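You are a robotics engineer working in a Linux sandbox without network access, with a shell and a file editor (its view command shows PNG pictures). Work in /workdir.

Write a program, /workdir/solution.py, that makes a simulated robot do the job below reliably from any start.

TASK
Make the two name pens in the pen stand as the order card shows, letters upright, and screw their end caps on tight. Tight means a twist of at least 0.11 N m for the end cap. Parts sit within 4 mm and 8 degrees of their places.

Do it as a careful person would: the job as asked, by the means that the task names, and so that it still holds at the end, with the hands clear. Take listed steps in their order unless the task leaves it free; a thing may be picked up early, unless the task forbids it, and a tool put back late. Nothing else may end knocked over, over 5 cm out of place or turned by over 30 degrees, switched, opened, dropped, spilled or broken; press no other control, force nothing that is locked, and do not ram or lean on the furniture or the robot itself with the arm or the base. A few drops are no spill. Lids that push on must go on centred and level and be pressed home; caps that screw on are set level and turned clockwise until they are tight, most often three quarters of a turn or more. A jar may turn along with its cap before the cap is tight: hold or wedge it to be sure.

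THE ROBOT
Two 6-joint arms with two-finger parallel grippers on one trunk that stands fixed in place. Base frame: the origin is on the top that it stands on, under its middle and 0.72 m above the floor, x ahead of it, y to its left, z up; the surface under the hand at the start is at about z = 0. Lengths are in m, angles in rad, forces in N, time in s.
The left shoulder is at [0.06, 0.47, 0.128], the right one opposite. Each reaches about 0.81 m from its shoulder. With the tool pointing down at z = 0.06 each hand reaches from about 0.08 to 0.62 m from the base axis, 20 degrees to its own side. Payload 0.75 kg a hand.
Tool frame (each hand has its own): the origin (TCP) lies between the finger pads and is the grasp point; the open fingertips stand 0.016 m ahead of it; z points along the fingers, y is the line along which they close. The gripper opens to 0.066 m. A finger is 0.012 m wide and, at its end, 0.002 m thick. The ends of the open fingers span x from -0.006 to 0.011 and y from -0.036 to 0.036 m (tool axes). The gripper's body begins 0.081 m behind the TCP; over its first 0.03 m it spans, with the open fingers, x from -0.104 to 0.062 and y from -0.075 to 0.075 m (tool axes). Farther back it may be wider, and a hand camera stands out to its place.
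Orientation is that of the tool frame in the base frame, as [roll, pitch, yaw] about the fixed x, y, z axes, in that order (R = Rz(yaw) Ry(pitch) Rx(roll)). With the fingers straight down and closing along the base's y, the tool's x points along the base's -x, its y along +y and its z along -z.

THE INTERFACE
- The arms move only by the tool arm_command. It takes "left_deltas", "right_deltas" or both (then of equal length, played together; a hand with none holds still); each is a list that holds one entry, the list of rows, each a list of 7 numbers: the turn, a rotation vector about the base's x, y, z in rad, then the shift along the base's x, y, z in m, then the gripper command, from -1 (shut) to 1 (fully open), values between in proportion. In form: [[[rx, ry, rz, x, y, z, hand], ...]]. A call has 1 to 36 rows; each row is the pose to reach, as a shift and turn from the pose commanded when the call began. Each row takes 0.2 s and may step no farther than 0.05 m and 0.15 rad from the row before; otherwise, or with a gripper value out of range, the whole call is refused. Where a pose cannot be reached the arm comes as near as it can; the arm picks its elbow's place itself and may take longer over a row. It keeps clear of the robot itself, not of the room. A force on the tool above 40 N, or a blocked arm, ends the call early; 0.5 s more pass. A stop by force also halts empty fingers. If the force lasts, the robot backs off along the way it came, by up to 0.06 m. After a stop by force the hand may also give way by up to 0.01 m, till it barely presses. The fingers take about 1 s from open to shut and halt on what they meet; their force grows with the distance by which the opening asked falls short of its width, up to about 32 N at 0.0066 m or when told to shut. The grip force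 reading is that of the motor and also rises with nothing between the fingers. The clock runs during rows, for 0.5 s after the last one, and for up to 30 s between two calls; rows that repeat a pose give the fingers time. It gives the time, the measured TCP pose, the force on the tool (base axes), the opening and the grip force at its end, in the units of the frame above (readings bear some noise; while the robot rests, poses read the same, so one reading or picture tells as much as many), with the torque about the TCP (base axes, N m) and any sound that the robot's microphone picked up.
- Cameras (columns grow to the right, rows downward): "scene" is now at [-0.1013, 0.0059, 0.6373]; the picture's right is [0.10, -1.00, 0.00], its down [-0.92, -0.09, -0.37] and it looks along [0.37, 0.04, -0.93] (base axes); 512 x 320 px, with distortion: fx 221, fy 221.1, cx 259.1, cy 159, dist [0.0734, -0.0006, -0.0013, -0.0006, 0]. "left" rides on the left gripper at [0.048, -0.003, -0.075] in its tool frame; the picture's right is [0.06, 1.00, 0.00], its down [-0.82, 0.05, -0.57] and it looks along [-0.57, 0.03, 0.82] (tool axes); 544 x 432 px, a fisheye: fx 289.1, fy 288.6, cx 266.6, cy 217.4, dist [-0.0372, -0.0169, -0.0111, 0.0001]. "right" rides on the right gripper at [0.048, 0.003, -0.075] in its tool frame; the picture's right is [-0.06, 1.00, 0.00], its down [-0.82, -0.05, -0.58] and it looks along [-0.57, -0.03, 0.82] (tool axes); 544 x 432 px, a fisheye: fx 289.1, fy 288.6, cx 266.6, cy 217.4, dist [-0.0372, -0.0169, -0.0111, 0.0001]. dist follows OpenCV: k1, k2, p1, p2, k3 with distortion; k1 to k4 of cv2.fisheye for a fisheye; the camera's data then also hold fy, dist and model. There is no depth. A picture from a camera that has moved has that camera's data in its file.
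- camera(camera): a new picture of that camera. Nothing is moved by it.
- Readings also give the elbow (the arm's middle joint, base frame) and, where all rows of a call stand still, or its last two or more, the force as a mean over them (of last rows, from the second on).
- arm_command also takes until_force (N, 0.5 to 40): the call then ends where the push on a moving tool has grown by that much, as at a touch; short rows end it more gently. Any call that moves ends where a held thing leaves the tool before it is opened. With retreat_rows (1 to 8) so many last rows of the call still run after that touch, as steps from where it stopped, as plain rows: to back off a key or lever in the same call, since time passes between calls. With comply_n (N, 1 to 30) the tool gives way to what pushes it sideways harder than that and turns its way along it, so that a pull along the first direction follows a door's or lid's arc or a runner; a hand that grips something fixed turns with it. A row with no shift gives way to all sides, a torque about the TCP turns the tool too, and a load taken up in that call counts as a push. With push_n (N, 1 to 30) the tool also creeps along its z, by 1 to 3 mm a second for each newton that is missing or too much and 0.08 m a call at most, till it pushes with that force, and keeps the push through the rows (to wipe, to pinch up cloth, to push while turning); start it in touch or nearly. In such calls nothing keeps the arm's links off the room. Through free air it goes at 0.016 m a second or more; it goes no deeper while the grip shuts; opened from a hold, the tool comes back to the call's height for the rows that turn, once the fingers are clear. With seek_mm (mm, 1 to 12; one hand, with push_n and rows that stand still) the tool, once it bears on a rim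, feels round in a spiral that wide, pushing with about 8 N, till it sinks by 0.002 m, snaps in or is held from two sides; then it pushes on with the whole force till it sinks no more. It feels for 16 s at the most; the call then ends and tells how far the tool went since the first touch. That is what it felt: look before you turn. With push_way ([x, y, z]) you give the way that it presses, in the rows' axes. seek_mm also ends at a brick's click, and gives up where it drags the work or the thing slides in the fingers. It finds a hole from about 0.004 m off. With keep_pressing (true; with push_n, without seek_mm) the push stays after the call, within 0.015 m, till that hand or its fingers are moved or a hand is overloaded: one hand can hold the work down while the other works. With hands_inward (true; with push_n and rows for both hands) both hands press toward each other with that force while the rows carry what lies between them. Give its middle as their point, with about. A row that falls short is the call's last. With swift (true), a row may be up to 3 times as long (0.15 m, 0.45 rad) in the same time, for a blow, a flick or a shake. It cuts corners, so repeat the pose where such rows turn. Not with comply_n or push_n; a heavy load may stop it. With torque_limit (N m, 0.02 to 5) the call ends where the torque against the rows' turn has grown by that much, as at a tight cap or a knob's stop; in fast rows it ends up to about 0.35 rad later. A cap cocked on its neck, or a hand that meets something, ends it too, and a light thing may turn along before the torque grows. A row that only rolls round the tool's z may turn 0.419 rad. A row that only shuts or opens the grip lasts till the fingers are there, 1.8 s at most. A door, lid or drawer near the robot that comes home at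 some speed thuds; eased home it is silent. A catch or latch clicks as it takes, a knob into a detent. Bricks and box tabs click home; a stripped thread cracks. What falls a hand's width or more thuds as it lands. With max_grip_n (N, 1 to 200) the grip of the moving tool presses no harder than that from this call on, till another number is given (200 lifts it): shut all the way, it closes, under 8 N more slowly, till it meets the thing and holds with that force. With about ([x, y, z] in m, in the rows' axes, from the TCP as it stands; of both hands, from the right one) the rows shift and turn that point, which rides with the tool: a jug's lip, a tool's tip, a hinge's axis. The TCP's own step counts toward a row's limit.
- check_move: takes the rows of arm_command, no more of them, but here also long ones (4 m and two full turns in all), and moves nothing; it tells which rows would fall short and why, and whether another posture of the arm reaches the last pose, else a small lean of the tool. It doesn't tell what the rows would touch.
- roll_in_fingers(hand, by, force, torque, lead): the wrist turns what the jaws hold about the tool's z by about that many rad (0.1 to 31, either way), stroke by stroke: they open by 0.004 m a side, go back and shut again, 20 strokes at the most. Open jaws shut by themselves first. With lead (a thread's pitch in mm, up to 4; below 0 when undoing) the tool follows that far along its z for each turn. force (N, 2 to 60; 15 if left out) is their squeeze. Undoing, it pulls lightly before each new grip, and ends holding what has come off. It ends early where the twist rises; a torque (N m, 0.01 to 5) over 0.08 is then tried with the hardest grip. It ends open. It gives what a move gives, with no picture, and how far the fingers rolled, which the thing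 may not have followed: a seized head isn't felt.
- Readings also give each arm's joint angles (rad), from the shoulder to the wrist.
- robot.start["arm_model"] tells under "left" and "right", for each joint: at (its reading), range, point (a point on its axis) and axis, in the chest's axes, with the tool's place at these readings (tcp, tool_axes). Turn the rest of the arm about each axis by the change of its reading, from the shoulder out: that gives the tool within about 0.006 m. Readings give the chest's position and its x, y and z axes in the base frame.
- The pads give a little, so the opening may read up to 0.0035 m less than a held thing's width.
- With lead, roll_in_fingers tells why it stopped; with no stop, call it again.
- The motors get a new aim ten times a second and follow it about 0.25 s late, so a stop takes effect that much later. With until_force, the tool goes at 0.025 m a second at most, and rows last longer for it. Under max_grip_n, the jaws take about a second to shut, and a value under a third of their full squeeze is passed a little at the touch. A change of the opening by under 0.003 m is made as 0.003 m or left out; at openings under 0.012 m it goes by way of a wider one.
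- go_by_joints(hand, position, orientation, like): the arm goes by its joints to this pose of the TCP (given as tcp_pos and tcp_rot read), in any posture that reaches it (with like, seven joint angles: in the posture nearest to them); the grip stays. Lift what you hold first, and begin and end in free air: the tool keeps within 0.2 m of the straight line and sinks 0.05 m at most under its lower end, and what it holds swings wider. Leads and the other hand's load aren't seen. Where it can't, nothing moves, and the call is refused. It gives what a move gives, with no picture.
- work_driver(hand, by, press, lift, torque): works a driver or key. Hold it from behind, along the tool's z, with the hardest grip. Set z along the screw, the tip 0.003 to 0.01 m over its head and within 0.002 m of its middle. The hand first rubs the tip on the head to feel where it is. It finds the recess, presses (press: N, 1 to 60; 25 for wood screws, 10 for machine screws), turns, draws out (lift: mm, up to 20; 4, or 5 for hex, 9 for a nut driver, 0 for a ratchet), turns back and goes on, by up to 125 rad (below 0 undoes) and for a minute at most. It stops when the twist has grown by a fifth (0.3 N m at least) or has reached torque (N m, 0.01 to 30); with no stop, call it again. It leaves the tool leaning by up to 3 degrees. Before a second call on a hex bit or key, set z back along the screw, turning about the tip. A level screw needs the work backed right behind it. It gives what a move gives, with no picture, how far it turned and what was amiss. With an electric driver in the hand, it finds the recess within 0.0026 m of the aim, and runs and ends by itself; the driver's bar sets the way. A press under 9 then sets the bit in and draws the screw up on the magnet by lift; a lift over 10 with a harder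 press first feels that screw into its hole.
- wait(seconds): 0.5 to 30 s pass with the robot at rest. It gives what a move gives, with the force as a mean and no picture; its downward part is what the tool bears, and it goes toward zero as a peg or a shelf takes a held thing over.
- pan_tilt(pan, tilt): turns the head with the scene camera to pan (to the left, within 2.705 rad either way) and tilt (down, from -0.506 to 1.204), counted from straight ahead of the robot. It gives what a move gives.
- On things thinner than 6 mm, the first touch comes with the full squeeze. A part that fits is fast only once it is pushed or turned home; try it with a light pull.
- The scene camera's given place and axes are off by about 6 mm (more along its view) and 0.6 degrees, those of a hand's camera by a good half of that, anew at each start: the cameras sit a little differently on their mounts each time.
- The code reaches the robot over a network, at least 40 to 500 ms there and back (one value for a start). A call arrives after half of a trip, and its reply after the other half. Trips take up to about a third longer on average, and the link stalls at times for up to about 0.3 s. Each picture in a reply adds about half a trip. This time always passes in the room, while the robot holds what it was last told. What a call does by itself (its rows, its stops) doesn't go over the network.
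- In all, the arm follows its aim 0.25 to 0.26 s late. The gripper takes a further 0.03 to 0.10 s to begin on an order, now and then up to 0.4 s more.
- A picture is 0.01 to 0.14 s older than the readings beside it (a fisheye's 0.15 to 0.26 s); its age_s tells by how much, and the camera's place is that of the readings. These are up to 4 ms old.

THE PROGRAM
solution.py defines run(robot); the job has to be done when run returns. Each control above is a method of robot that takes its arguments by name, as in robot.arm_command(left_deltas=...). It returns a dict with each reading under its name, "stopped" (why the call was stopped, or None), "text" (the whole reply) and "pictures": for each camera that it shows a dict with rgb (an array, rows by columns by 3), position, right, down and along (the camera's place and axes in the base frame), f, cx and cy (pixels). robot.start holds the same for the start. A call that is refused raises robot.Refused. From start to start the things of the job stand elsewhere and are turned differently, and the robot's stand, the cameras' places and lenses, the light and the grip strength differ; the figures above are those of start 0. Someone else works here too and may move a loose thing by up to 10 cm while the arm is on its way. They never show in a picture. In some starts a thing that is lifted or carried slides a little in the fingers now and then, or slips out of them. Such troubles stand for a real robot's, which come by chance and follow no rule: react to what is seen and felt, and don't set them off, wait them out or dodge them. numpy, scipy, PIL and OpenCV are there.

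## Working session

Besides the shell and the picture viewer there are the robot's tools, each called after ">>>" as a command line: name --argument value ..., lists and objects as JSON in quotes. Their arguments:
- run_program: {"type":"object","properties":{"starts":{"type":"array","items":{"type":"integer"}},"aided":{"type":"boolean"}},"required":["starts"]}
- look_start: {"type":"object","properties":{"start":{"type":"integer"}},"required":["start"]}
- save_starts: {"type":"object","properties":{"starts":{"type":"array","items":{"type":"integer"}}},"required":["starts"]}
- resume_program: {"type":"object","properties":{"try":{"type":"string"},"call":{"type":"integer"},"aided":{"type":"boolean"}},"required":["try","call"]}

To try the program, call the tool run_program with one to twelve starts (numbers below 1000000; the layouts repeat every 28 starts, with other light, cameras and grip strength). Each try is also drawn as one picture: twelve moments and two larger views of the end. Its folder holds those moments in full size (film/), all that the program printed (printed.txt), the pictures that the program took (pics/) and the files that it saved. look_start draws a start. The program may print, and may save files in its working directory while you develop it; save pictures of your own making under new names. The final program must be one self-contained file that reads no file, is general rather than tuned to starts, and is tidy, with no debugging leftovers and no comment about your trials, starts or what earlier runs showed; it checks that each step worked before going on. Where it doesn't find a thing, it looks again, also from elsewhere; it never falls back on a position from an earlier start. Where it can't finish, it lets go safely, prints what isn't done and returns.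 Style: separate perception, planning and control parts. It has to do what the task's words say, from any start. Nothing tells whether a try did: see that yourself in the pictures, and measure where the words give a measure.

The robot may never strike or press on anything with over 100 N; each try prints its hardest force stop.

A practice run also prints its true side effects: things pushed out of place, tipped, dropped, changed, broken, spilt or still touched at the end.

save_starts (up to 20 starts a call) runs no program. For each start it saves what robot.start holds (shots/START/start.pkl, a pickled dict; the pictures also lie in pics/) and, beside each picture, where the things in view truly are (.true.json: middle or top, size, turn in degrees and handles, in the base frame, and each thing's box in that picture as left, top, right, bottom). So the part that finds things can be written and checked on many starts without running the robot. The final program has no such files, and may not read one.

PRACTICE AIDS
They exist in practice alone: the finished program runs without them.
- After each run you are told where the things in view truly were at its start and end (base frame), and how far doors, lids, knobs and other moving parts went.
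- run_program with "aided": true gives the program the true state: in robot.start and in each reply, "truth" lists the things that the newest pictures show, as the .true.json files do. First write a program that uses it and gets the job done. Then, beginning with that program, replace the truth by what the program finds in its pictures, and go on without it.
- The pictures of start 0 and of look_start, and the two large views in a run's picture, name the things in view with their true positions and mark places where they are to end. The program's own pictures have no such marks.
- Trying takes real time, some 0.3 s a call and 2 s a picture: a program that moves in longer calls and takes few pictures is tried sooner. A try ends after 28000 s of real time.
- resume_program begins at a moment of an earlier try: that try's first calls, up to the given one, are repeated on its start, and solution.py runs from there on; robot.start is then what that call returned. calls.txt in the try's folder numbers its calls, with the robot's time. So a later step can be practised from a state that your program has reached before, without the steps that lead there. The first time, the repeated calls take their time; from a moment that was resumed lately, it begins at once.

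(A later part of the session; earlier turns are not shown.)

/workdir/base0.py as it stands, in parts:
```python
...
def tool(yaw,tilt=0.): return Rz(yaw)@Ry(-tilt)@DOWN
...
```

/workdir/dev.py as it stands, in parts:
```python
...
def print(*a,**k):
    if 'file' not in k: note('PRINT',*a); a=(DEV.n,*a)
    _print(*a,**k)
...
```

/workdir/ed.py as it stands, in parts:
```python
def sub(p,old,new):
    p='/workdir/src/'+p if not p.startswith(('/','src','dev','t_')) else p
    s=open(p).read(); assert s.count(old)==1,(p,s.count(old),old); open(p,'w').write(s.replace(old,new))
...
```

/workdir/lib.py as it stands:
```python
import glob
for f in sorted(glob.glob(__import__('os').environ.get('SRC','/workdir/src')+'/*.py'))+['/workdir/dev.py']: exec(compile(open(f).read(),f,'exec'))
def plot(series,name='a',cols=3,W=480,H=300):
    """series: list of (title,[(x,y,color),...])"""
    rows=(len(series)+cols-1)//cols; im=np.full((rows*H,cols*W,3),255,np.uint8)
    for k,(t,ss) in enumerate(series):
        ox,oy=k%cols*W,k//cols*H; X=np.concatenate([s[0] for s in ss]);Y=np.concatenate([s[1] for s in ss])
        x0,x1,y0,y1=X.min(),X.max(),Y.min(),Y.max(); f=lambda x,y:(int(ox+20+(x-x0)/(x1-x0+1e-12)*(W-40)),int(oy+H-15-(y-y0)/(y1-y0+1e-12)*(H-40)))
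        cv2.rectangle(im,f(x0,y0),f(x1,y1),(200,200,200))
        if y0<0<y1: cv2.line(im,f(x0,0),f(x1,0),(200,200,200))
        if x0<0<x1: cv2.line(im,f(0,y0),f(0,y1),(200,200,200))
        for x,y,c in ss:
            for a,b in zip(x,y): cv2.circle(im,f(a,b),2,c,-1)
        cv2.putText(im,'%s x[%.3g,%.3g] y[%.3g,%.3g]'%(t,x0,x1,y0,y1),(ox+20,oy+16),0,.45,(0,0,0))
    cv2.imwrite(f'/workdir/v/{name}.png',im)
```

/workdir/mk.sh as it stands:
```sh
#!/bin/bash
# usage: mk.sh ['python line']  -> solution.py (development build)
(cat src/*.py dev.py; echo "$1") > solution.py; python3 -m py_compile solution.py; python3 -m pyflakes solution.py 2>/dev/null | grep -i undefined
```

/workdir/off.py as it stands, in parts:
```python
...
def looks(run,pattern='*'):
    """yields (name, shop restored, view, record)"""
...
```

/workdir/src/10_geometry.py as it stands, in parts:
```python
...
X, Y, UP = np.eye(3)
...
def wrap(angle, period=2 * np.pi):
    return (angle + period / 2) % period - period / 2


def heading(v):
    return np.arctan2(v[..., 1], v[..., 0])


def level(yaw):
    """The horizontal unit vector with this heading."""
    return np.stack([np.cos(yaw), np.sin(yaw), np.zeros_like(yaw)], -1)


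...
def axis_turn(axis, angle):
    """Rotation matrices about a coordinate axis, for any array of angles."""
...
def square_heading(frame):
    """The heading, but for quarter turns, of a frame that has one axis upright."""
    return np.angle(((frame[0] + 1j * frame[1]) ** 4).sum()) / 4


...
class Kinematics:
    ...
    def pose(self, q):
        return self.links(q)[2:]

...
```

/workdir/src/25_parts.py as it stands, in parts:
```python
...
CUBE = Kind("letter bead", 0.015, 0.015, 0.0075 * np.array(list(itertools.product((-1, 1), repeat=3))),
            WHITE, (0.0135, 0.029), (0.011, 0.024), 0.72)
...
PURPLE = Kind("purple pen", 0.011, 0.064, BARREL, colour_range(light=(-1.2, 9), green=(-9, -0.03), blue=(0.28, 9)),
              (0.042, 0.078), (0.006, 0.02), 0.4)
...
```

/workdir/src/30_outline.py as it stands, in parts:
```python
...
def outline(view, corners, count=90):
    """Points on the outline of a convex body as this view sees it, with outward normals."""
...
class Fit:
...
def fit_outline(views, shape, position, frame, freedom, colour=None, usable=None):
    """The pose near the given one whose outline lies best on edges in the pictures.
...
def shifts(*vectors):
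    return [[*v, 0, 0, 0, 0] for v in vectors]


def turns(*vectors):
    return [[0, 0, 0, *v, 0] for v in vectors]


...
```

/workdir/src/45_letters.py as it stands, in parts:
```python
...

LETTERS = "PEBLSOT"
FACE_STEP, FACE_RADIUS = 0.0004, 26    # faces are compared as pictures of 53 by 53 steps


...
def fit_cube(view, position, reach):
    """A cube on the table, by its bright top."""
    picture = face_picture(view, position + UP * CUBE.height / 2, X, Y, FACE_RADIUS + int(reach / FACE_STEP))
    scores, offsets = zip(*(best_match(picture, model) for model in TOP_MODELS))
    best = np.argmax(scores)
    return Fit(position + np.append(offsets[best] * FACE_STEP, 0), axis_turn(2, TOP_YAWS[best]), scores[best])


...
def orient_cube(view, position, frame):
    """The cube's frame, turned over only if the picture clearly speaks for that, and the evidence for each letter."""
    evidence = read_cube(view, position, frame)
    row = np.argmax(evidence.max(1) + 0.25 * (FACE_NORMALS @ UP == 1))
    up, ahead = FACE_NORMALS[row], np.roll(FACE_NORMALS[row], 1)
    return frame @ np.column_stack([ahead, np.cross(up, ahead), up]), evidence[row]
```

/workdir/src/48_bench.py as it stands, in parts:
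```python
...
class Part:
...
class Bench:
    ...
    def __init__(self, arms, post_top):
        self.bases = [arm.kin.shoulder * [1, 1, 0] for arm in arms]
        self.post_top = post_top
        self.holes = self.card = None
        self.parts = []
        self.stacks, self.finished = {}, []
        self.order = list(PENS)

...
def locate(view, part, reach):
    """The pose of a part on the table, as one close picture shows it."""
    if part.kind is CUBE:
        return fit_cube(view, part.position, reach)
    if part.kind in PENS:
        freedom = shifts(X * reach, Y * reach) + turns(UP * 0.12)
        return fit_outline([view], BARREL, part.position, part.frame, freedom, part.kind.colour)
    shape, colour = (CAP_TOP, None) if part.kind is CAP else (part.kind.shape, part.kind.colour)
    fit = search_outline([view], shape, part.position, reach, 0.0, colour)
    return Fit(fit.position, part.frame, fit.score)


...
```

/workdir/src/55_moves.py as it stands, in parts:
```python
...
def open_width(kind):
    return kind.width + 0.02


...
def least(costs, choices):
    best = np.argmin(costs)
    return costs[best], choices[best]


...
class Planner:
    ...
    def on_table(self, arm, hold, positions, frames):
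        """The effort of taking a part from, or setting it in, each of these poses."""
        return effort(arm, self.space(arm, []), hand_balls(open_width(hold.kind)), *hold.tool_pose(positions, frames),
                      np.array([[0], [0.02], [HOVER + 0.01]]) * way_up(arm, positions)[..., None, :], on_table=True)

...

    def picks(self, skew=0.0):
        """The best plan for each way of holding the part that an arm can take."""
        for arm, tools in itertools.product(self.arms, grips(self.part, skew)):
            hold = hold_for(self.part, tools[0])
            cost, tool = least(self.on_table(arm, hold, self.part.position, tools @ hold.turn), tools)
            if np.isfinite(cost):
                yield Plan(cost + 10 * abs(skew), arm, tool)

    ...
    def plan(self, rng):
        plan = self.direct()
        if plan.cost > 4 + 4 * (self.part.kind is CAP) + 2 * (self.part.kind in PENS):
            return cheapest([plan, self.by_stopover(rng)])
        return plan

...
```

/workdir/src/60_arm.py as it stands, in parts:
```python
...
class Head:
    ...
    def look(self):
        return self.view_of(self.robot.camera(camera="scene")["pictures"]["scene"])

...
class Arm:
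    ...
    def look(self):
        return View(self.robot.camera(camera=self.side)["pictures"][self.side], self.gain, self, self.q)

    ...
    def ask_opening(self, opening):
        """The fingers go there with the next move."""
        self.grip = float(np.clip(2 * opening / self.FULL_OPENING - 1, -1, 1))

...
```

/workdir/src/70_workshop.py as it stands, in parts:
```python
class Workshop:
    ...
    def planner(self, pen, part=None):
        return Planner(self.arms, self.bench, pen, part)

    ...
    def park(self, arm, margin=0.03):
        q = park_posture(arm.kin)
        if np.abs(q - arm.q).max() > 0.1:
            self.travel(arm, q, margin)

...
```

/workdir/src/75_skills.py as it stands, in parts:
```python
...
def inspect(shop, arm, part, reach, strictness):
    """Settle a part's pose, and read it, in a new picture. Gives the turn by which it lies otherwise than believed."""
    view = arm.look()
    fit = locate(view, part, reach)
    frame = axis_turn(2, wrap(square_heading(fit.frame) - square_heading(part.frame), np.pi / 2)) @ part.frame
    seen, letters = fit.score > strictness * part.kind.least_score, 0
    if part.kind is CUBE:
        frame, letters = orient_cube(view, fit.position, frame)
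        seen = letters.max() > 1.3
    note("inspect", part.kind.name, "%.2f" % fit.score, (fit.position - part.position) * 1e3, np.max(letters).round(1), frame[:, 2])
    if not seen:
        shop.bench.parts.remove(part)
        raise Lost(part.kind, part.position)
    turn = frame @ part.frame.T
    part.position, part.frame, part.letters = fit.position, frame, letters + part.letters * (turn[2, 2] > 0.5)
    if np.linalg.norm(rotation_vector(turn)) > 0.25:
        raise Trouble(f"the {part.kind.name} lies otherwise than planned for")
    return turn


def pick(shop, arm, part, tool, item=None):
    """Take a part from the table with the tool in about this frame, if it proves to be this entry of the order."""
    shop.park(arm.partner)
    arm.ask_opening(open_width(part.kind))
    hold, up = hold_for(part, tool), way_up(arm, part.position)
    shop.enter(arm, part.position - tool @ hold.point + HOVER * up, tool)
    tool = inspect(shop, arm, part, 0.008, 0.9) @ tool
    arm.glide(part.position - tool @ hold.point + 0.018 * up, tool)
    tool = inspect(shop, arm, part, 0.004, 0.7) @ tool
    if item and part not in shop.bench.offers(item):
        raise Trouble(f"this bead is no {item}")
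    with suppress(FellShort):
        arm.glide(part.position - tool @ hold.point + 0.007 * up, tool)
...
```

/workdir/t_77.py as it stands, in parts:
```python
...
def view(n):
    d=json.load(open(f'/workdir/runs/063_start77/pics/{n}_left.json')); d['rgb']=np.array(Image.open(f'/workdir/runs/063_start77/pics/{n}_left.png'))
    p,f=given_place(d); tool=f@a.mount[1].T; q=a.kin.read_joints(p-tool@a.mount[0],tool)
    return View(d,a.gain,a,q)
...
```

```bash
cd /workdir && cp -r src old/src_063 && cat ed.py && python3 - <<'EOF'
from ed import *
sub('src/45_letters.py','''    return frame @ np.column_stack([ahead, np.cross(up, ahead), up]), evidence[row]
''','''    return frame @ np.column_stack([ahead, np.cross(up, ahead), up]), evidence[row]


def squared_up(frame, seen):
    """The frame after the least turn about the vertical that sets its faces along those of the frame seen."""
    return axis_turn(2, wrap(square_heading(seen) - square_heading(frame), np.pi / 2)) @ frame


def sight_cube(view, position, frame, reach):
    """A cube's pose, scored by how well its letter reads there, and the evidence for each letter.

    It is found by its bright top or, where that lies in shade before something brighter, by its outline.
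    """
    freedom = shifts(X * reach, Y * reach) + turns(UP * 0.1)
    for fit in (fit_cube(view, position, reach), fit_outline([view], CUBE.shape, position, frame, freedom)):
        seen, letters = orient_cube(view, fit.position, squared_up(frame, fit.frame))
        if letters.max() > LEGIBLE:
            break
    return Fit(fit.position, seen, letters.max()), letters
''')
sub('src/45_letters.py','''LETTERS = "PEBLSOT"
''','''LETTERS = "PEBLSOT"
LEGIBLE = 1.3    # evidence for a letter that can be believed
''')
sub('src/75_skills.py','''    view = arm.look()
    fit = locate(view, part, reach)
    frame = axis_turn(2, wrap(square_heading(fit.frame) - square_heading(part.frame), np.pi / 2)) @ part.frame
    seen, letters = fit.score > strictness * part.kind.least_score, 0
    if part.kind is CUBE:
        frame, letters = orient_cube(view, fit.position, frame)
        seen = letters.max() > 1.3
''','''    if part.kind is CUBE:
        fit, letters = sight_cube(arm.look(), part.position, part.frame, reach)
        frame, seen = fit.frame, fit.score > LEGIBLE
    else:
        fit, letters = locate(arm.look(), part, reach), 0
        frame, seen = squared_up(part.frame, fit.frame), fit.score > strictness * part.kind.least_score
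''')
sub('src/75_skills.py','''    shop.park(arm.partner)
    arm.ask_opening(open_width(part.kind))
    hold, up''','''    shop.bench.tried.append((part.position, tool))
    shop.park(arm.partner)
    arm.ask_opening(open_width(part.kind))
    hold, up''')
sub('src/48_bench.py','''        self.parts = []
        self.stacks''','''        self.parts = []
        self.tried = []    # (place, tool frame) of the grips made so far
        self.stacks''')
sub('src/55_moves.py','''    def picks(self, skew=0.0):''','''    def repeats(self, tools):
        """How often a grip like each of these has been tried where the part still lies."""
        earlier = [tool for place, tool in self.bench.tried if np.linalg.norm(place - self.part.position) < 0.01]
        return sum(np.exp(-((tools - tool) ** 2).sum((1, 2)) / 0.4) for tool in earlier)

    def picks(self, skew=0.0):''')
sub('src/55_moves.py','''            cost, tool = least(self.on_table(arm, hold, self.part.position, tools @ hold.turn), tools)
''','''            cost, tool = least(self.on_table(arm, hold, self.part.position, tools @ hold.turn) + self.repeats(tools), tools)
''')
EOF
cat > t_sight.py <<'EOF'
from off import *
from multiprocessing import Pool
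def one(run):
    out=[]; rng=np.random.default_rng(0)
    for name,w,v,r in looks(run,'*inspect*'):
        tcp=v.arm.pose()[0]; tool=v.arm.pose()[1]
        if not w.bench.parts: continue
        p=min(w.bench.parts,key=lambda p:np.linalg.norm(np.cross(p.position-tcp,UP)))
        if p.kind is not CUBE: continue
        def ev(pos,reach):
            f=fit_cube(v,pos,reach); a=orient_cube(v,f.position,squared_up(p.frame,f.frame))[1].max()
            o=fit_outline([v],CUBE.shape,pos,p.frame,shifts(X*reach,Y*reach)+turns(UP*.1)); b=orient_cube(v,o.position,squared_up(p.frame,o.frame))[1].max()
            return a,b,np.linalg.norm(o.position-f.position),f.score
        h=tcp[2]-p.position[2]; reach=.008 if h>.04 else .004
        q=p.position+level(rng.uniform(0,6.3))*rng.uniform(.018,.04)
        if min(np.linalg.norm(q-x.position) for x in w.bench.parts)<.017: continue
        out.append((run,name,h,*ev(p.position,reach),*ev(q,reach)[:2]))
    return out
if __name__=='__main__':
    runs=[os.path.basename(d) for d in glob.glob('runs/06[124]_*')]
    R=sum(Pool(4).map(one,runs),[]); pickle.dump(R,open('sight.pkl','wb'))
    A=np.array([r[2:] for r in R]); print(len(A))
    np.set_printoptions(precision=2)
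    for lo,hi in ((.04,1),(.017,.04),(-1,.017)):
        B=A[(A[:,0]>lo)&(A[:,0]<=hi)]
        print(len(B),'top ev',np.percentile(B[:,1],[0,1,5,50]),'outline ev',np.percentile(B[:,2],[1,5,25,50]),'topscore',np.percentile(B[:,4],[1,5,50]),'false top',np.sort(B[:,5])[-3:],'false outline',np.sort(B[:,6])[-3:])
        ok=B[:,2]>1.3; print('  dist where outline legible',np.percentile(B[ok,3]*1e3,[50,90,99,100]))
    for r in R:
        if r[3]<1.8: print(r[0],r[1],np.array(r[2:]))
EOF
nproc; time OMP_NUM_THREADS=1 python3 t_sight.py
```

```text
def sub(p,old,new):
    p='/workdir/src/'+p if not p.startswith(('/','src','dev','t_')) else p
    s=open(p).read(); assert s.count(old)==1,(p,s.count(old),old); open(p,'w').write(s.replace(old,new))
def between(p,a,b,new):
    p='/workdir/src/'+p if not p.startswith(('/','src','dev','t_')) else p
    s=open(p).read(); assert s.count(a)==1,(p,s.count(a),a); i=s.index(a); j=s.index(b,i) if b else len(s); open(p,'w').write(s[:i]+new+s[j:])
2
0 773
0 261 top ev [0.   0.06 3.19 4.06] outline ev [0.03 3.08 3.59 3.92] topscore [0.49 0.8  0.89] false top [0.38 0.48 0.53] false outline [0.42 0.45 0.97]
0   dist where outline legible [0.47 0.75 1.   1.01]
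0 257 top ev [0.02 2.3  2.98 3.8 ] outline ev [2.44 2.88 3.36 3.75] topscore [0.66 0.71 0.82] false top [0.39 0.4  0.6 ] false outline [0.67 0.69 1.58]
0   dist where outline legible [0.55 1.08 1.69 2.13]
0 255 top ev [1.88 2.18 2.64 3.45] outline ev [1.52 2.29 2.99 3.31] topscore [0.56 0.67 0.81] false top [0.49 0.56 0.68] false outline [1.27 1.31 1.56]
0   dist where outline legible [0.63 1.25 2.04 2.26]
0 061_start61 0652_inspect_left [ 0.05  0.02  0.01  0.02  0.07 -0.01  0.03]
0 061_start60 0184_inspect_left [0.05 0.03 0.03 0.01 0.12 0.03 0.06]
0 062_start70 0141_inspect_left [0.05 0.   0.02 0.   0.41 0.05 0.01]
0 064_start77 0253_inspect_left [ 0.05  1.77  1.77  0.    0.88 -0.01  0.06]
0 062_start72 0159_inspect_left [ 0.05  0.07  0.    0.01  0.54 -0.02  0.16]
0 062_start74 0588_inspect_left [ 0.03  0.02  0.09  0.    0.46 -0.02  0.05]
real	0m57.233s
user	1m49.142s
sys	0m0.531s
```

```bash
cd /workdir && cat > t_77b.py <<'EOF'
from t_77 import *
for ns in ((756,758,762),(735,737,742),(714,716,720)):
    part=Part(CUBE,np.array([.454,.185,.0075]),axis_turn(2,0.1))
    for n,reach in zip(ns,(.008,.004,.004)):
        fit,l=sight_cube(view(n),part.position,part.frame,reach); print(n,'%.1f'%fit.score,LETTERS[l.argmax()],(fit.position-[.454,.185,.0075])*1e3,fit.frame[:,2]); part.position,part.frame=fit.position,fit.frame
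b=w.bench; b.parts.append(part)
for k in range(7):
    pl=w.planner(PURPLE,part).plan(w.rng); print(pl.arm.side,'%.2f'%pl.cost,pl.direct,'yaw %.0f'%np.degrees(heading(pl.tool[:,1])),pl.tool[:,2]*10); b.tried.append((part.position,pl.tool))
EOF
python3 t_77b.py; ./mk.sh ''
```

```text
0 756 4.5 O [-1.9 -1.7  0. ] [0. 0. 1.]
0 758 3.7 O [-2.6 -1.6  0. ] [0. 0. 1.]
0 762 3.4 O [ 2.1 -1.9  0. ] [0. 0. 1.]
0 735 4.6 O [-1.6 -1.4  0. ] [0. 0. 1.]
0 737 3.4 O [-2.1 -1.7  0. ] [0. 0. 1.]
0 742 2.4 O [-0.1 -1.3  0. ] [0. 0. 1.]
0 714 4.3 O [-1.5 -1.3  0. ] [0. 0. 1.]
0 716 3.7 O [-2.3 -1.6  0. ] [0. 0. 1.]
0 720 2.3 O [ 0.1 -1.3  0. ] [0. 0. 1.]
0 left 1.71 True yaw 94 [ 5.6  0.4 -8.3]
0 left 2.71 True yaw 94 [ 5.6  0.4 -8.3]
0 left 3.71 True yaw 94 [ 5.6  0.4 -8.3]
0 left 2.71 False yaw -86 [ 3.9  0.3 -9.2]
0 left 3.70 False yaw -86 [ 3.9  0.3 -9.2]
0 left 4.68 False yaw -86 [ 3.9  0.3 -9.2]
0 left 4.71 True yaw 94 [ 5.6  0.4 -8.3]
```

```bash
cd /workdir && python3 - <<'EOF'
from ed import *
sub('src/55_moves.py','''            cost, tool = least(self.on_table(arm, hold, self.part.position, tools @ hold.turn) + self.repeats(tools), tools)
''','''            costs = self.on_table(arm, hold, self.part.position, tools @ hold.turn) + 1.5 * self.repeats(tools)
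            cost, tool = least(costs, tools)
''')
EOF
python3 t_77b.py | tail -7; ./mk.sh ''
```

```text
0 left 1.71 True yaw 94 [ 5.6  0.4 -8.3]
0 left 3.21 True yaw 94 [ 5.6  0.4 -8.3]
0 left 2.71 False yaw -86 [ 3.9  0.3 -9.2]
0 left 4.20 False yaw -86 [ 3.9  0.3 -9.2]
0 left 4.71 True yaw 94 [ 5.6  0.4 -8.3]
0 left 5.71 False yaw -86 [ 3.9  0.3 -9.2]
0 left 6.21 True yaw 94 [ 5.6  0.4 -8.3]
```

>>> run_program --starts '[91,92,93,94,95,96,97,98,99,100,101,102]'

```text
start 91: the program ran to its end; ended at 1399 s after 878 calls; force stops 0; side effects: none; picture: runs/065_start91/film.png
truly, at the start (base frame, m): teal pen middle [0.306, -0.164, 0.006], turned -179.0 degrees; letter bead middle [0.375, 0.207, 0.008], turned -78.0 degrees; letter bead middle [0.198, 0.241, 0.008], turned -144.0 degrees; letter bead middle [0.203, 0.353, 0.008], turned -101.0 degrees; letter bead middle [0.163, 0.395, 0.008], turned -119.0 degrees; letter bead middle [0.39, 0.255, 0.008], turned 63.0 degrees; letter bead middle [0.177, 0.025, 0.008], turned -164.0 degrees; pink round bead middle [0.382, 0.027, 0.007], turned 150.0 degrees; purple pen middle [0.388, -0.241, 0.006], turned -159.0 degrees; yellow round bead middle [0.042, -0.157, 0.011], turned -136.0 degrees; letter bead middle [0.269, 0.394, 0.008], turned 18.0 degrees; letter bead middle [0.391, 0.422, 0.008], turned -35.0 degrees; letter bead middle [0.319, 0.215, 0.008], turned -156.0 degrees; letter bead middle [0.186, 0.089, 0.008], turned 139.0 degrees; yellow round bead middle [0.064, -0.06, 0.011], turned -161.0 degrees; end cap middle [0.25, -0.07, 0.007], turned -155.0 degrees
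truly, at the end (base frame, m): teal pen middle [0.271, 0.093, 0.099], turned 177.0 degrees; letter bead middle [0.272, 0.091, 0.151], turned 23.0 degrees; letter bead middle [0.271, 0.093, 0.106], turned 135.0 degrees; letter bead middle [0.271, 0.093, 0.121], turned 111.0 degrees; letter bead middle [0.272, 0.093, 0.136], turned 22.0 degrees; letter bead middle [0.272, 0.091, 0.166], turned 113.0 degrees; pink round bead middle [0.272, 0.091, 0.181], turned -126.0 degrees; purple pen middle [0.271, 0.006, 0.099], turned 163.0 degrees; yellow round bead middle [0.271, 0.007, 0.095], turned -66.0 degrees; letter bead middle [0.271, 0.006, 0.113], turned -161.0 degrees; letter bead middle [0.271, 0.007, 0.143], turned 106.0 degrees; letter bead middle [0.271, 0.007, 0.128], turned 18.0 degrees; letter bead middle [0.272, 0.008, 0.158], turned -165.0 degrees; yellow round bead middle [0.272, 0.008, 0.177], turned 116.0 degrees; end cap middle [0.272, 0.091, 0.196], turned 151.0 degrees; end cap middle [0.272, 0.008, 0.196], turned -171.0 degrees
878 calls 878 t 1399.2 real 2231

start 92: the program ran to its end; ended at 862 s after 599 calls; force stops 6, the hardest at 57 N; side effects: none; picture: runs/065_start92/film.png
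truly, at the start (base frame, m): teal pen middle [0.254, -0.219, 0.006], turned 170.0 degrees; letter bead middle [0.32, 0.339, 0.008], turned -28.0 degrees; letter bead middle [0.364, 0.079, 0.008], turned 11.0 degrees; letter bead middle [0.102, 0.048, 0.008], turned -76.0 degrees; letter bead middle [-0.029, 0.231, 0.008], turned 118.0 degrees; letter bead middle [0.369, 0.039, 0.008], turned 7.0 degrees; letter bead middle [0.32, -0.145, 0.008], turned -99.0 degrees; pink round bead middle [0.062, 0.163, 0.007], turned -174.0 degrees; purple pen middle [0.351, -0.273, 0.006], turned -165.0 degrees; yellow round bead middle [0.086, -0.139, 0.011], turned -137.0 degrees; letter bead middle [0.082, -0.024, 0.008], turned 123.0 degrees; letter bead middle [0.219, 0.353, 0.008], turned 146.0 degrees; letter bead middle [0.14, -0.114, 0.008], turned -146.0 degrees; letter bead middle [0.349, 0.003, 0.008], turned 5.0 degrees; yellow round bead middle [0.192, -0.264, 0.011], turned 113.0 degrees; end cap middle [0.03, -0.233, 0.007], turned 152.0 degrees
truly, at the end (base frame, m): teal pen middle [0.221, 0.046, 0.099], turned -108.0 degrees; letter bead middle [0.221, 0.045, 0.091], turned 141.0 degrees; letter bead middle [0.222, 0.046, 0.106], turned -45.0 degrees; letter bead middle [0.222, 0.046, 0.136], turned -35.0 degrees; letter bead middle [0.221, 0.046, 0.121], turned -130.0 degrees; letter bead middle [0.223, 0.046, 0.151], turned 56.0 degrees; letter bead middle [0.223, 0.046, 0.166], turned -123.0 degrees; pink round bead middle [0.223, 0.046, 0.181], turned 65.0 degrees; purple pen middle [0.217, -0.047, 0.099], turned 147.0 degrees; yellow round bead middle [0.086, -0.139, 0.011], turned -137.0 degrees; letter bead middle [0.082, -0.024, 0.008], turned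 123.0 degrees; letter bead middle [0.219, 0.353, 0.008], turned 146.0 degrees; letter bead middle [0.14, -0.114, 0.008], turned -146.0 degrees; letter bead middle [0.349, 0.003, 0.008], turned 5.0 degrees; yellow round bead middle [0.192, -0.264, 0.011], turned 113.0 degrees; end cap middle [0.031, -0.237, 0.007], turned 154.0 degrees
144 Trouble with the teal pen: the letter bead is not where it was
586 Trouble with the purple pen: stopped in row 8 (right hand): the force on the tool passed its limit at 51 N (the readings are from after the stop); the commanded pose is now the measured one
588 Trouble with the purple pen: stopped in row 3 (right hand): the force on the tool passed its limit at 57 N (the readings are from after the stop); the commanded pose is now the measured one
590 Trouble with the purple pen: stopped in row 6 (right hand): the force on the tool passed its limit at 41 N (the readings are from after the stop); the commanded pose is now the measured one
592 Trouble with the purple pen: stopped in row 5 (right hand): the force on the tool passed its limit at 50 N (the readings are from after the stop); the commanded pose is now the measured one
594 Trouble with the purple pen: stopped in row 3 (right hand): the force on the tool passed its limit at 46 N (the readings are from after the stop); the commanded pose is now the measured one
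596 Trouble with the purple pen: stopped in row 5 (right hand): the force on the tool passed its limit at 43 N (the readings are from after the stop); the commanded pose is now the measured one
599 Not done on the purple pen: yellow bead, letter bead T, letter bead O, letter bead O, letter bead S, yellow bead, end cap, tightening the cap
599 calls 599 t 862.1 real 1313

start 93: the program ran to its end; ended at 1580 s after 975 calls; force stops 0; side effects: none; picture: runs/065_start93/film.png
truly, at the start (base frame, m): teal pen middle [0.205, -0.243, 0.006], turned -163.0 degrees; letter bead middle [0.229, 0.389, 0.008], turned -98.0 degrees; letter bead middle [0.216, 0.203, 0.008], turned 173.0 degrees; letter bead middle [0.096, 0.211, 0.008], turned -37.0 degrees; letter bead middle [0.379, 0.332, 0.008], turned 172.0 degrees; letter bead middle [0.281, 0.319, 0.008], turned -53.0 degrees; letter bead middle [0.449, 0.12, 0.008], turned 150.0 degrees; pink round bead middle [0.494, -0.112, 0.007], turned 22.0 degrees; purple pen middle [0.316, -0.125, 0.006], turned 169.0 degrees; yellow round bead middle [0.227, -0.1, 0.011], turned -2.0 degrees; letter bead middle [0.105, 0.009, 0.008], turned 10.0 degrees; letter bead middle [0.334, 0.19, 0.008], turned -70.0 degrees; letter bead middle [0.194, -0.056, 0.008], turned 153.0 degrees; letter bead middle [0.417, 0.334, 0.008], turned -158.0 degrees; yellow round bead middle [0.451, 0.057, 0.011], turned -154.0 degrees; end cap middle [0.135, -0.17, 0.007], turned -179.0 degrees
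truly, at the end (base frame, m): teal pen middle [0.269, 0.098, 0.099], turned -128.0 degrees; letter bead middle [0.268, 0.101, 0.151], turned 144.0 degrees; letter bead middle [0.269, 0.098, 0.106], turned 50.0 degrees; letter bead middle [0.269, 0.099, 0.121], turned 50.0 degrees; letter bead middle [0.269, 0.1, 0.136], turned 54.0 degrees; letter bead middle [0.269, 0.098, 0.091], turned -40.0 degrees; letter bead middle [0.268, 0.101, 0.166], turned 145.0 degrees; pink round bead middle [0.268, 0.102, 0.181], turned -27.0 degrees; purple pen middle [0.268, 0.006, 0.099], turned -137.0 degrees; yellow round bead middle [0.268, 0.007, 0.095], turned -105.0 degrees; letter bead middle [0.267, 0.007, 0.113], turned -117.0 degrees; letter bead middle [0.266, 0.008, 0.143], turned 68.0 degrees; letter bead middle [0.266, 0.007, 0.128], turned -112.0 degrees; letter bead middle [0.265, 0.008, 0.158], turned -113.0 degrees; yellow round bead middle [0.264, 0.008, 0.177], turned -104.0 degrees; end cap middle [0.264, 0.008, 0.196], turned -108.0 degrees
442 Trouble with the teal pen: the end cap is not where it was
975 calls 975 t 1580.1 real 2539

start 94: the program ran to its end; ended at 1106 s after 858 calls; force stops 0; side effects: none; picture: runs/065_start94/film.png
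truly, at the start (base frame, m): teal pen middle [0.32, -0.245, 0.006], turned -178.0 degrees; letter bead middle [0.176, 0.092, 0.008], turned -146.0 degrees; letter bead middle [0.398, 0.055, 0.008], turned -120.0 degrees; letter bead middle [0.3, 0.15, 0.008], turned 170.0 degrees; letter bead middle [0.381, -0.16, 0.008], turned 90.0 degrees; letter bead middle [0.342, 0.193, 0.008], turned 152.0 degrees; letter bead middle [0.195, -0.033, 0.008], turned -119.0 degrees; pink round bead middle [0.09, -0.106, 0.007], turned 19.0 degrees; purple pen middle [0.366, -0.298, 0.006], turned -177.0 degrees; yellow round bead middle [0.271, -0.357, 0.011], turned 126.0 degrees; letter bead middle [0.42, -0.084, 0.008], turned 78.0 degrees; letter bead middle [0.399, 0.229, 0.008], turned 90.0 degrees; letter bead middle [0.189, 0.317, 0.008], turned 94.0 degrees; letter bead middle [0.387, 0.276, 0.008], turned 102.0 degrees; yellow round bead middle [0.349, -0.01, 0.011], turned 79.0 degrees; end cap middle [0.137, -0.196, 0.007], turned 74.0 degrees
truly, at the end (base frame, m): teal pen middle [0.273, 0.047, 0.099], turned 140.0 degrees; letter bead middle [0.273, 0.046, 0.091], turned 77.0 degrees; letter bead middle [0.273, 0.047, 0.106], turned -117.0 degrees; letter bead middle [0.274, 0.047, 0.121], turned 152.0 degrees; letter bead middle [0.275, 0.048, 0.136], turned -113.0 degrees; letter bead middle [0.277, 0.048, 0.151], turned -21.0 degrees; letter bead middle [0.277, 0.049, 0.166], turned 159.0 degrees; pink round bead middle [0.278, 0.049, 0.18], turned 63.0 degrees; purple pen middle [0.268, -0.044, 0.099], turned 97.0 degrees; yellow round bead middle [0.268, -0.044, 0.095], turned 173.0 degrees; letter bead middle [0.268, -0.043, 0.113], turned 133.0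 degrees; letter bead middle [0.267, -0.042, 0.143], turned -144.0 degrees; letter bead middle [0.267, -0.043, 0.128], turned 119.0 degrees; letter bead middle [0.267, -0.043, 0.158], turned 103.0 degrees; yellow round bead middle [0.266, -0.042, 0.177], turned -58.0 degrees; end cap middle [0.278, 0.05, 0.196], turned 5.0 degrees
858 calls 858 t 1105.7 real 1967

start 95: the program ran to its end; ended at 1512 s after 863 calls; force stops 0; side effects: none; picture: runs/065_start95/film.png
truly, at the start (base frame, m): teal pen middle [0.157, -0.103, 0.006], turned 167.0 degrees; letter bead middle [0.148, 0.27, 0.008], turned -63.0 degrees; letter bead middle [0.304, 0.3, 0.008], turned 11.0 degrees; letter bead middle [0.292, 0.231, 0.008], turned -148.0 degrees; letter bead middle [0.344, 0.313, 0.008], turned 107.0 degrees; letter bead middle [0.4, 0.414, 0.008], turned 122.0 degrees; letter bead middle [0.102, 0.286, 0.008], turned -37.0 degrees; pink round bead middle [0.375, 0.142, 0.007], turned -60.0 degrees; purple pen middle [0.327, -0.087, 0.006], turned -175.0 degrees; yellow round bead middle [0.032, -0.102, 0.011], turned 0.0 degrees; letter bead middle [0.29, 0.07, 0.008], turned -30.0 degrees; letter bead middle [0.13, 0.102, 0.008], turned 66.0 degrees; letter bead middle [0.336, 0.15, 0.008], turned -120.0 degrees; letter bead middle [0.06, 0.06, 0.008], turned 145.0 degrees; yellow round bead middle [0.218, -0.023, 0.011], turned -105.0 degrees; end cap middle [0.219, -0.272, 0.007], turned -19.0 degrees
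truly, at the end (base frame, m): teal pen middle [0.22, 0.197, 0.099], turned -7.0 degrees; letter bead middle [0.22, 0.199, 0.151], turned 179.0 degrees; letter bead middle [0.22, 0.198, 0.106], turned 84.0 degrees; letter bead middle [0.22, 0.198, 0.136], turned -1.0 degrees; letter bead middle [0.22, 0.198, 0.121], turned -2.0 degrees; letter bead middle [0.22, 0.198, 0.091], turned 177.0 degrees; letter bead middle [0.219, 0.199, 0.166], turned -177.0 degrees; pink round bead middle [0.22, 0.2, 0.181], turned -128.0 degrees; purple pen middle [0.22, 0.105, 0.099], turned -115.0 degrees; yellow round bead middle [0.221, 0.105, 0.177], turned -101.0 degrees; letter bead middle [0.221, 0.105, 0.113], turned 158.0 degrees; letter bead middle [0.221, 0.105, 0.143], turned -23.0 degrees; letter bead middle [0.221, 0.104, 0.128], turned -113.0 degrees; letter bead middle [0.221, 0.105, 0.158], turned -113.0 degrees; yellow round bead middle [0.22, 0.105, 0.095], turned -116.0 degrees; end cap middle [0.221, 0.105, 0.196], turned -108.0 degrees
585 Trouble with the purple pen: the letter bead is not where it was
863 calls 863 t 1512.3 real 2355

start 96: the program ran to its end; ended at 1134 s after 873 calls; force stops 0; side effects: none; picture: runs/065_start96/film.png
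truly, at the start (base frame, m): teal pen middle [0.23, -0.195, 0.006], turned -160.0 degrees; letter bead middle [0.34, 0.145, 0.008], turned -89.0 degrees; letter bead middle [0.268, 0.323, 0.008], turned 79.0 degrees; letter bead middle [0.262, 0.228, 0.008], turned -61.0 degrees; letter bead middle [0.263, 0.37, 0.008], turned 10.0 degrees; letter bead middle [0.39, 0.173, 0.008], turned 150.0 degrees; letter bead middle [0.354, 0.291, 0.008], turned -154.0 degrees; pink round bead middle [0.338, 0.182, 0.007], turned 122.0 degrees; purple pen middle [0.446, -0.171, 0.006], turned 179.0 degrees; yellow round bead middle [0.144, -0.141, 0.011], turned -133.0 degrees; letter bead middle [0.428, 0.149, 0.008], turned 16.0 degrees; letter bead middle [0.399, 0.065, 0.008], turned -48.0 degrees; letter bead middle [0.099, 0.024, 0.008], turned 108.0 degrees; letter bead middle [0.157, 0.071, 0.008], turned 51.0 degrees; yellow round bead middle [0.256, -0.063, 0.011], turned -146.0 degrees; end cap middle [0.222, 0.045, 0.007], turned 158.0 degrees
truly, at the end (base frame, m): teal pen middle [0.272, 0.145, 0.099], turned 154.0 degrees; letter bead middle [0.274, 0.145, 0.151], turned 76.0 degrees; letter bead middle [0.272, 0.145, 0.106], turned -107.0 degrees; letter bead middle [0.274, 0.145, 0.136], turned -12.0 degrees; letter bead middle [0.273, 0.145, 0.121], turned 170.0 degrees; letter bead middle [0.272, 0.145, 0.091], turned 69.0 degrees; letter bead middle [0.275, 0.146, 0.166], turned -101.0 degrees; pink round bead middle [0.275, 0.146, 0.181], turned 166.0 degrees; purple pen middle [0.269, 0.058, 0.099], turned -129.0 degrees; yellow round bead middle [0.269, 0.058, 0.095], turned 97.0 degrees; letter bead middle [0.268, 0.058, 0.113], turned -33.0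 degrees; letter bead middle [0.268, 0.06, 0.143], turned -29.0 degrees; letter bead middle [0.268, 0.059, 0.128], turned -123.0 degrees; letter bead middle [0.267, 0.06, 0.158], turned -24.0 degrees; yellow round bead middle [0.267, 0.061, 0.177], turned 113.0 degrees; end cap middle [0.267, 0.061, 0.196], turned 131.0 degrees
873 calls 873 t 1133.5 real 1923

start 97: the program ran to its end; ended at 1268 s after 891 calls; force stops 0; side effects: none; picture: runs/065_start97/film.png
truly, at the start (base frame, m): teal pen middle [0.297, -0.107, 0.006], turned -174.0 degrees; letter bead middle [0.381, 0.384, 0.008], turned -64.0 degrees; letter bead middle [0.345, 0.032, 0.008], turned 146.0 degrees; letter bead middle [0.369, 0.302, 0.008], turned 11.0 degrees; letter bead middle [0.265, 0.288, 0.008], turned 79.0 degrees; letter bead middle [0.038, 0.195, 0.008], turned -53.0 degrees; letter bead middle [0.113, 0.127, 0.008], turned 151.0 degrees; pink round bead middle [0.162, -0.292, 0.007], turned -90.0 degrees; purple pen middle [0.363, -0.11, 0.006], turned -171.0 degrees; yellow round bead middle [0.463, -0.181, 0.011], turned 100.0 degrees; letter bead middle [0.439, 0.109, 0.008], turned -67.0 degrees; letter bead middle [0.149, 0.302, 0.008], turned 114.0 degrees; letter bead middle [0.197, 0.189, 0.008], turned 88.0 degrees; letter bead middle [0.438, -0.053, 0.008], turned -63.0 degrees; yellow round bead middle [0.178, 0.041, 0.011], turned 144.0 degrees; end cap middle [0.03, -0.188, 0.007], turned 152.0 degrees
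truly, at the end (base frame, m): teal pen middle [0.269, 0.148, 0.099], turned 174.0 degrees; letter bead middle [0.269, 0.147, 0.091], turned 92.0 degrees; letter bead middle [0.269, 0.148, 0.106], turned 172.0 degrees; letter bead middle [0.269, 0.149, 0.121], turned 174.0 degrees; letter bead middle [0.268, 0.149, 0.136], turned -88.0 degrees; letter bead middle [0.268, 0.15, 0.151], turned -97.0 degrees; letter bead middle [0.267, 0.151, 0.166], turned -7.0 degrees; pink round bead middle [0.267, 0.151, 0.181], turned 174.0 degrees; purple pen middle [0.27, 0.056, 0.099], turned -117.0 degrees; yellow round bead middle [0.27, 0.057, 0.095], turned 33.0 degrees; letter bead middle [0.27, 0.057, 0.113], turned -130.0 degrees; letter bead middle [0.27, 0.058, 0.143], turned 50.0 degrees; letter bead middle [0.27, 0.057, 0.128], turned 50.0 degrees; letter bead middle [0.271, 0.058, 0.158], turned -27.0 degrees; yellow round bead middle [0.27, 0.058, 0.177], turned 158.0 degrees; end cap middle [0.27, 0.058, 0.196], turned 100.0 degrees
222 Trouble with the teal pen: the letter bead is not where it was
891 calls 891 t 1267.5 real 2095

start 98: the program ran to its end; ended at 1093 s after 820 calls; force stops 0; side effects: none; picture: runs/065_start98/film.png
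truly, at the start (base frame, m): teal pen middle [0.31, -0.254, 0.006], turned 178.0 degrees; letter bead middle [0.31, 0.178, 0.008], turned 101.0 degrees; letter bead middle [0.361, 0.226, 0.008], turned 16.0 degrees; letter bead middle [0.449, 0.143, 0.008], turned 173.0 degrees; letter bead middle [0.359, 0.036, 0.008], turned -1.0 degrees; letter bead middle [0.288, 0.301, 0.008], turned -105.0 degrees; letter bead middle [0.065, -0.099, 0.008], turned -28.0 degrees; pink round bead middle [0.35, 0.116, 0.007], turned 68.0 degrees; purple pen middle [0.367, -0.307, 0.006], turned 171.0 degrees; yellow round bead middle [0.346, -0.116, 0.011], turned 82.0 degrees; letter bead middle [0.094, 0.021, 0.008], turned -107.0 degrees; letter bead middle [0.403, -0.087, 0.008], turned 67.0 degrees; letter bead middle [0.21, 0.27, 0.008], turned 153.0 degrees; letter bead middle [0.453, 0.079, 0.008], turned -15.0 degrees; yellow round bead middle [0.433, -0.279, 0.011], turned -40.0 degrees; end cap middle [0.084, -0.206, 0.007], turned 39.0 degrees
truly, at the end (base frame, m): teal pen middle [0.27, 0.046, 0.099], turned -115.0 degrees; letter bead middle [0.269, 0.046, 0.091], turned 167.0 degrees; letter bead middle [0.269, 0.046, 0.106], turned 78.0 degrees; letter bead middle [0.269, 0.047, 0.136], turned 81.0 degrees; letter bead middle [0.269, 0.046, 0.121], turned 80.0 degrees; letter bead middle [0.269, 0.047, 0.151], turned 82.0 degrees; letter bead middle [0.269, 0.047, 0.166], turned -98.0 degrees; pink round bead middle [0.268, 0.047, 0.181], turned 155.0 degrees; purple pen middle [0.267, -0.045, 0.099], turned -83.0 degrees; yellow round bead middle [0.264, -0.044, 0.177], turned -32.0 degrees; letter bead middle [0.267, -0.045, 0.113], turned 172.0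 degrees; letter bead middle [0.266, -0.044, 0.128], turned 82.0 degrees; letter bead middle [0.266, -0.044, 0.143], turned -8.0 degrees; letter bead middle [0.265, -0.044, 0.158], turned -99.0 degrees; yellow round bead middle [0.268, -0.045, 0.095], turned -126.0 degrees; end cap middle [0.263, -0.044, 0.196], turned 131.0 degrees
820 calls 820 t 1093.0 real 1840

start 99: the program ran to its end; ended at 1620 s after 894 calls; force stops 0; side effects: none; picture: runs/065_start99/film.png
truly, at the start (base frame, m): teal pen middle [0.231, -0.19, 0.006], turned -173.0 degrees; letter bead middle [0.141, 0.09, 0.008], turned -157.0 degrees; letter bead middle [0.354, 0.147, 0.008], turned -111.0 degrees; letter bead middle [0.133, 0.23, 0.008], turned 20.0 degrees; letter bead middle [0.196, 0.274, 0.008], turned 3.0 degrees; letter bead middle [0.286, 0.144, 0.008], turned -160.0 degrees; letter bead middle [0.263, 0.308, 0.008], turned -172.0 degrees; pink round bead middle [0.046, 0.118, 0.007], turned -15.0 degrees; purple pen middle [0.315, -0.105, 0.006], turned 154.0 degrees; yellow round bead middle [0.042, -0.107, 0.011], turned -143.0 degrees; letter bead middle [0.317, 0.098, 0.008], turned 55.0 degrees; letter bead middle [-0.015, 0.079, 0.008], turned 22.0 degrees; letter bead middle [0.249, 0.196, 0.008], turned -163.0 degrees; letter bead middle [0.072, 0.057, 0.008], turned 146.0 degrees; yellow round bead middle [0.07, -0.171, 0.011], turned 137.0 degrees; end cap middle [0.176, -0.162, 0.007], turned 61.0 degrees
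truly, at the end (base frame, m): teal pen middle [0.22, 0.092, 0.099], turned -118.0 degrees; letter bead middle [0.221, 0.09, 0.151], turned 150.0 degrees; letter bead middle [0.221, 0.091, 0.136], turned -121.0 degrees; letter bead middle [0.22, 0.091, 0.121], turned 64.0 degrees; letter bead middle [0.221, 0.089, 0.166], turned -121.0 degrees; pink round bead middle [0.221, 0.088, 0.181], turned 16.0 degrees; purple pen middle [0.222, 0.004, 0.099], turned -81.0 degrees; yellow round bead middle [0.224, 0.003, 0.177], turned 90.0 degrees; letter bead middle [0.222, 0.004, 0.113], turned 77.0 degrees; letter bead middle [0.223, 0.003, 0.143], turned 62.0 degrees; letter bead middle [0.223, 0.004, 0.128], turned -13.0 degrees; letter bead middle [0.224, 0.003, 0.158], turned -121.0 degrees; yellow round bead middle [0.222, 0.004, 0.095], turned 44.0 degrees; end cap middle [0.221, 0.089, 0.196], turned 32.0 degrees; end cap middle [0.224, 0.002, 0.196], turned -17.0 degrees; sticky notes middle [0.62, -0.51, 0.005], turned -73.0 degrees
213 Trouble with the teal pen: the letter bead is not where it was
894 calls 894 t 1619.8 real 2498

start 100: the program ran to its end; ended at 1065 s after 847 calls; force stops 0; side effects: none; picture: runs/065_start100/film.png
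truly, at the start (base frame, m): teal pen middle [0.179, -0.185, 0.006], turned 167.0 degrees; letter bead middle [0.067, 0.213, 0.008], turned 120.0 degrees; letter bead middle [0.227, 0.307, 0.008], turned 151.0 degrees; letter bead middle [0.35, 0.359, 0.008], turned 128.0 degrees; letter bead middle [0.264, 0.353, 0.008], turned 135.0 degrees; letter bead middle [0.19, 0.32, 0.008], turned -96.0 degrees; letter bead middle [0.382, 0.153, 0.008], turned 0.0 degrees; pink round bead middle [0.178, -0.363, 0.007], turned 135.0 degrees; purple pen middle [0.354, -0.085, 0.006], turned 142.0 degrees; yellow round bead middle [0.327, -0.388, 0.011], turned -179.0 degrees; letter bead middle [0.131, 0.102, 0.008], turned 24.0 degrees; letter bead middle [0.244, 0.396, 0.008], turned -94.0 degrees; letter bead middle [0.096, 0.041, 0.008], turned 158.0 degrees; letter bead middle [0.366, 0.097, 0.008], turned 33.0 degrees; yellow round bead middle [0.256, -0.139, 0.011], turned 141.0 degrees; end cap middle [0.144, 0.14, 0.007], turned 32.0 degrees
truly, at the end (base frame, m): teal pen middle [0.273, 0.095, 0.099], turned 148.0 degrees; letter bead middle [0.272, 0.095, 0.091], turned -6.0 degrees; letter bead middle [0.273, 0.095, 0.106], turned 89.0 degrees; letter bead middle [0.274, 0.095, 0.121], turned 175.0 degrees; letter bead middle [0.275, 0.095, 0.136], turned 86.0 degrees; letter bead middle [0.275, 0.096, 0.151], turned 89.0 degrees; letter bead middle [0.276, 0.096, 0.166], turned -7.0 degrees; pink round bead middle [0.277, 0.097, 0.181], turned 15.0 degrees; purple pen middle [0.269, 0.004, 0.099], turned 162.0 degrees; yellow round bead middle [0.268, 0.004, 0.177], turned -27.0 degrees; letter bead middle [0.269, 0.004, 0.113], turned 0.0 degrees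; letter bead middle [0.269, 0.004, 0.143], turned -176.0 degrees; letter bead middle [0.269, 0.004, 0.128], turned 94.0 degrees; letter bead middle [0.269, 0.004, 0.158], turned -176.0 degrees; yellow round bead middle [0.269, 0.004, 0.095], turned -113.0 degrees; end cap middle [0.277, 0.096, 0.196], turned -176.0 degrees
847 calls 847 t 1064.8 real 1845

start 101: the program ran to its end; ended at 1107 s after 840 calls; force stops 0; side effects: none; picture: runs/065_start101/film.png
truly, at the start (base frame, m): teal pen middle [0.251, -0.196, 0.006], turned 177.0 degrees; letter bead middle [0.247, 0.17, 0.008], turned 149.0 degrees; letter bead middle [0.241, 0.322, 0.008], turned -18.0 degrees; letter bead middle [0.158, 0.124, 0.008], turned -90.0 degrees; letter bead middle [0.196, -0.059, 0.008], turned 41.0 degrees; letter bead middle [0.354, 0.007, 0.008], turned 137.0 degrees; letter bead middle [0.12, 0.289, 0.008], turned -169.0 degrees; pink round bead middle [0.175, -0.373, 0.007], turned 86.0 degrees; purple pen middle [0.319, -0.269, 0.006], turned -168.0 degrees; yellow round bead middle [0.503, -0.202, 0.011], turned 180.0 degrees; letter bead middle [0.398, 0.242, 0.008], turned -65.0 degrees; letter bead middle [0.417, 0.287, 0.008], turned -139.0 degrees; letter bead middle [0.196, 0.142, 0.008], turned -42.0 degrees; letter bead middle [0.283, 0.267, 0.008], turned 142.0 degrees; yellow round bead middle [0.366, -0.087, 0.011], turned -87.0 degrees; end cap middle [0.136, 0.005, 0.007], turned -82.0 degrees
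truly, at the end (base frame, m): teal pen middle [0.27, 0.092, 0.099], turned -121.0 degrees; letter bead middle [0.27, 0.09, 0.151], turned 148.0 degrees; letter bead middle [0.27, 0.091, 0.121], turned 148.0 degrees; letter bead middle [0.27, 0.091, 0.136], turned -123.0 degrees; letter bead middle [0.27, 0.09, 0.166], turned -121.0 degrees; pink round bead middle [0.27, 0.089, 0.181], turned -46.0 degrees; purple pen middle [0.271, 0.005, 0.099], turned -76.0 degrees; yellow round bead middle [0.272, 0.006, 0.177], turned 148.0 degrees; letter bead middle [0.272, 0.006, 0.113], turned -98.0 degrees; letter bead middle [0.272, 0.006, 0.128], turned 176.0 degrees; letter bead middle [0.272, 0.006, 0.143], turned -94.0 degrees; letter bead middle [0.272, 0.006, 0.158], turned 87.0 degrees; yellow round bead middle [0.271, 0.005, 0.095], turned -148.0 degrees; end cap middle [0.27, 0.089, 0.196], turned -105.0 degrees; end cap middle [0.272, 0.005, 0.196], turned -30.0 degrees
840 calls 840 t 1107.4 real 1934

start 102: the program ran to its end; ended at 1240 s after 996 calls; force stops 0; side effects: none; picture: runs/065_start102/film.png
truly, at the start (base frame, m): teal pen middle [0.308, -0.385, 0.006], turned -172.0 degrees; letter bead middle [0.395, -0.043, 0.008], turned 110.0 degrees; letter bead middle [0.278, 0.146, 0.008], turned 88.0 degrees; letter bead middle [0.225, 0.109, 0.008], turned -167.0 degrees; letter bead middle [0.431, 0.222, 0.008], turned 108.0 degrees; letter bead middle [0.431, 0.07, 0.008], turned 70.0 degrees; letter bead middle [0.355, 0.244, 0.008], turned -53.0 degrees; pink round bead middle [0.249, -0.557, 0.007], turned -147.0 degrees; purple pen middle [0.405, -0.353, 0.006], turned -148.0 degrees; yellow round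 bead middle [0.101, -0.083, 0.011], turned 23.0 degrees; letter bead middle [0.322, 0.112, 0.008], turned 127.0 degrees; letter bead middle [0.137, 0.31, 0.008], turned -168.0 degrees; letter bead middle [0.178, 0.086, 0.008], turned -155.0 degrees; letter bead middle [0.364, 0.006, 0.008], turned -86.0 degrees; yellow round bead middle [0.291, -0.242, 0.011], turned 143.0 degrees; end cap middle [0.199, -0.154, 0.007], turned -85.0 degrees
truly, at the end (base frame, m): teal pen middle [0.268, -0.053, 0.099], turned 111.0 degrees; letter bead middle [0.268, -0.053, 0.091], turned 67.0 degrees; letter bead middle [0.268, -0.053, 0.106], turned 157.0 degrees; letter bead middle [0.267, -0.053, 0.121], turned -125.0 degrees; letter bead middle [0.267, -0.052, 0.136], turned -40.0 degrees; letter bead middle [0.267, -0.052, 0.151], turned -45.0 degrees; letter bead middle [0.266, -0.052, 0.166], turned -40.0 degrees; pink round bead middle [0.266, -0.051, 0.181], turned 63.0 degrees; purple pen middle [0.268, -0.144, 0.099], turned -91.0 degrees; yellow round bead middle [0.268, -0.143, 0.095], turned -81.0 degrees; letter bead middle [0.267, -0.143, 0.113], turned 158.0 degrees; letter bead middle [0.266, -0.142, 0.143], turned -111.0 degrees; letter bead middle [0.267, -0.143, 0.128], turned -112.0 degrees; letter bead middle [0.265, -0.142, 0.158], turned -21.0 degrees; yellow round bead middle [0.265, -0.141, 0.177], turned 65.0 degrees; end cap middle [0.266, -0.051, 0.196], turned -116.0 degrees
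450 Trouble with the purple pen: the bead does not go onto its rod
996 calls 996 t 1239.7 real 2066
```

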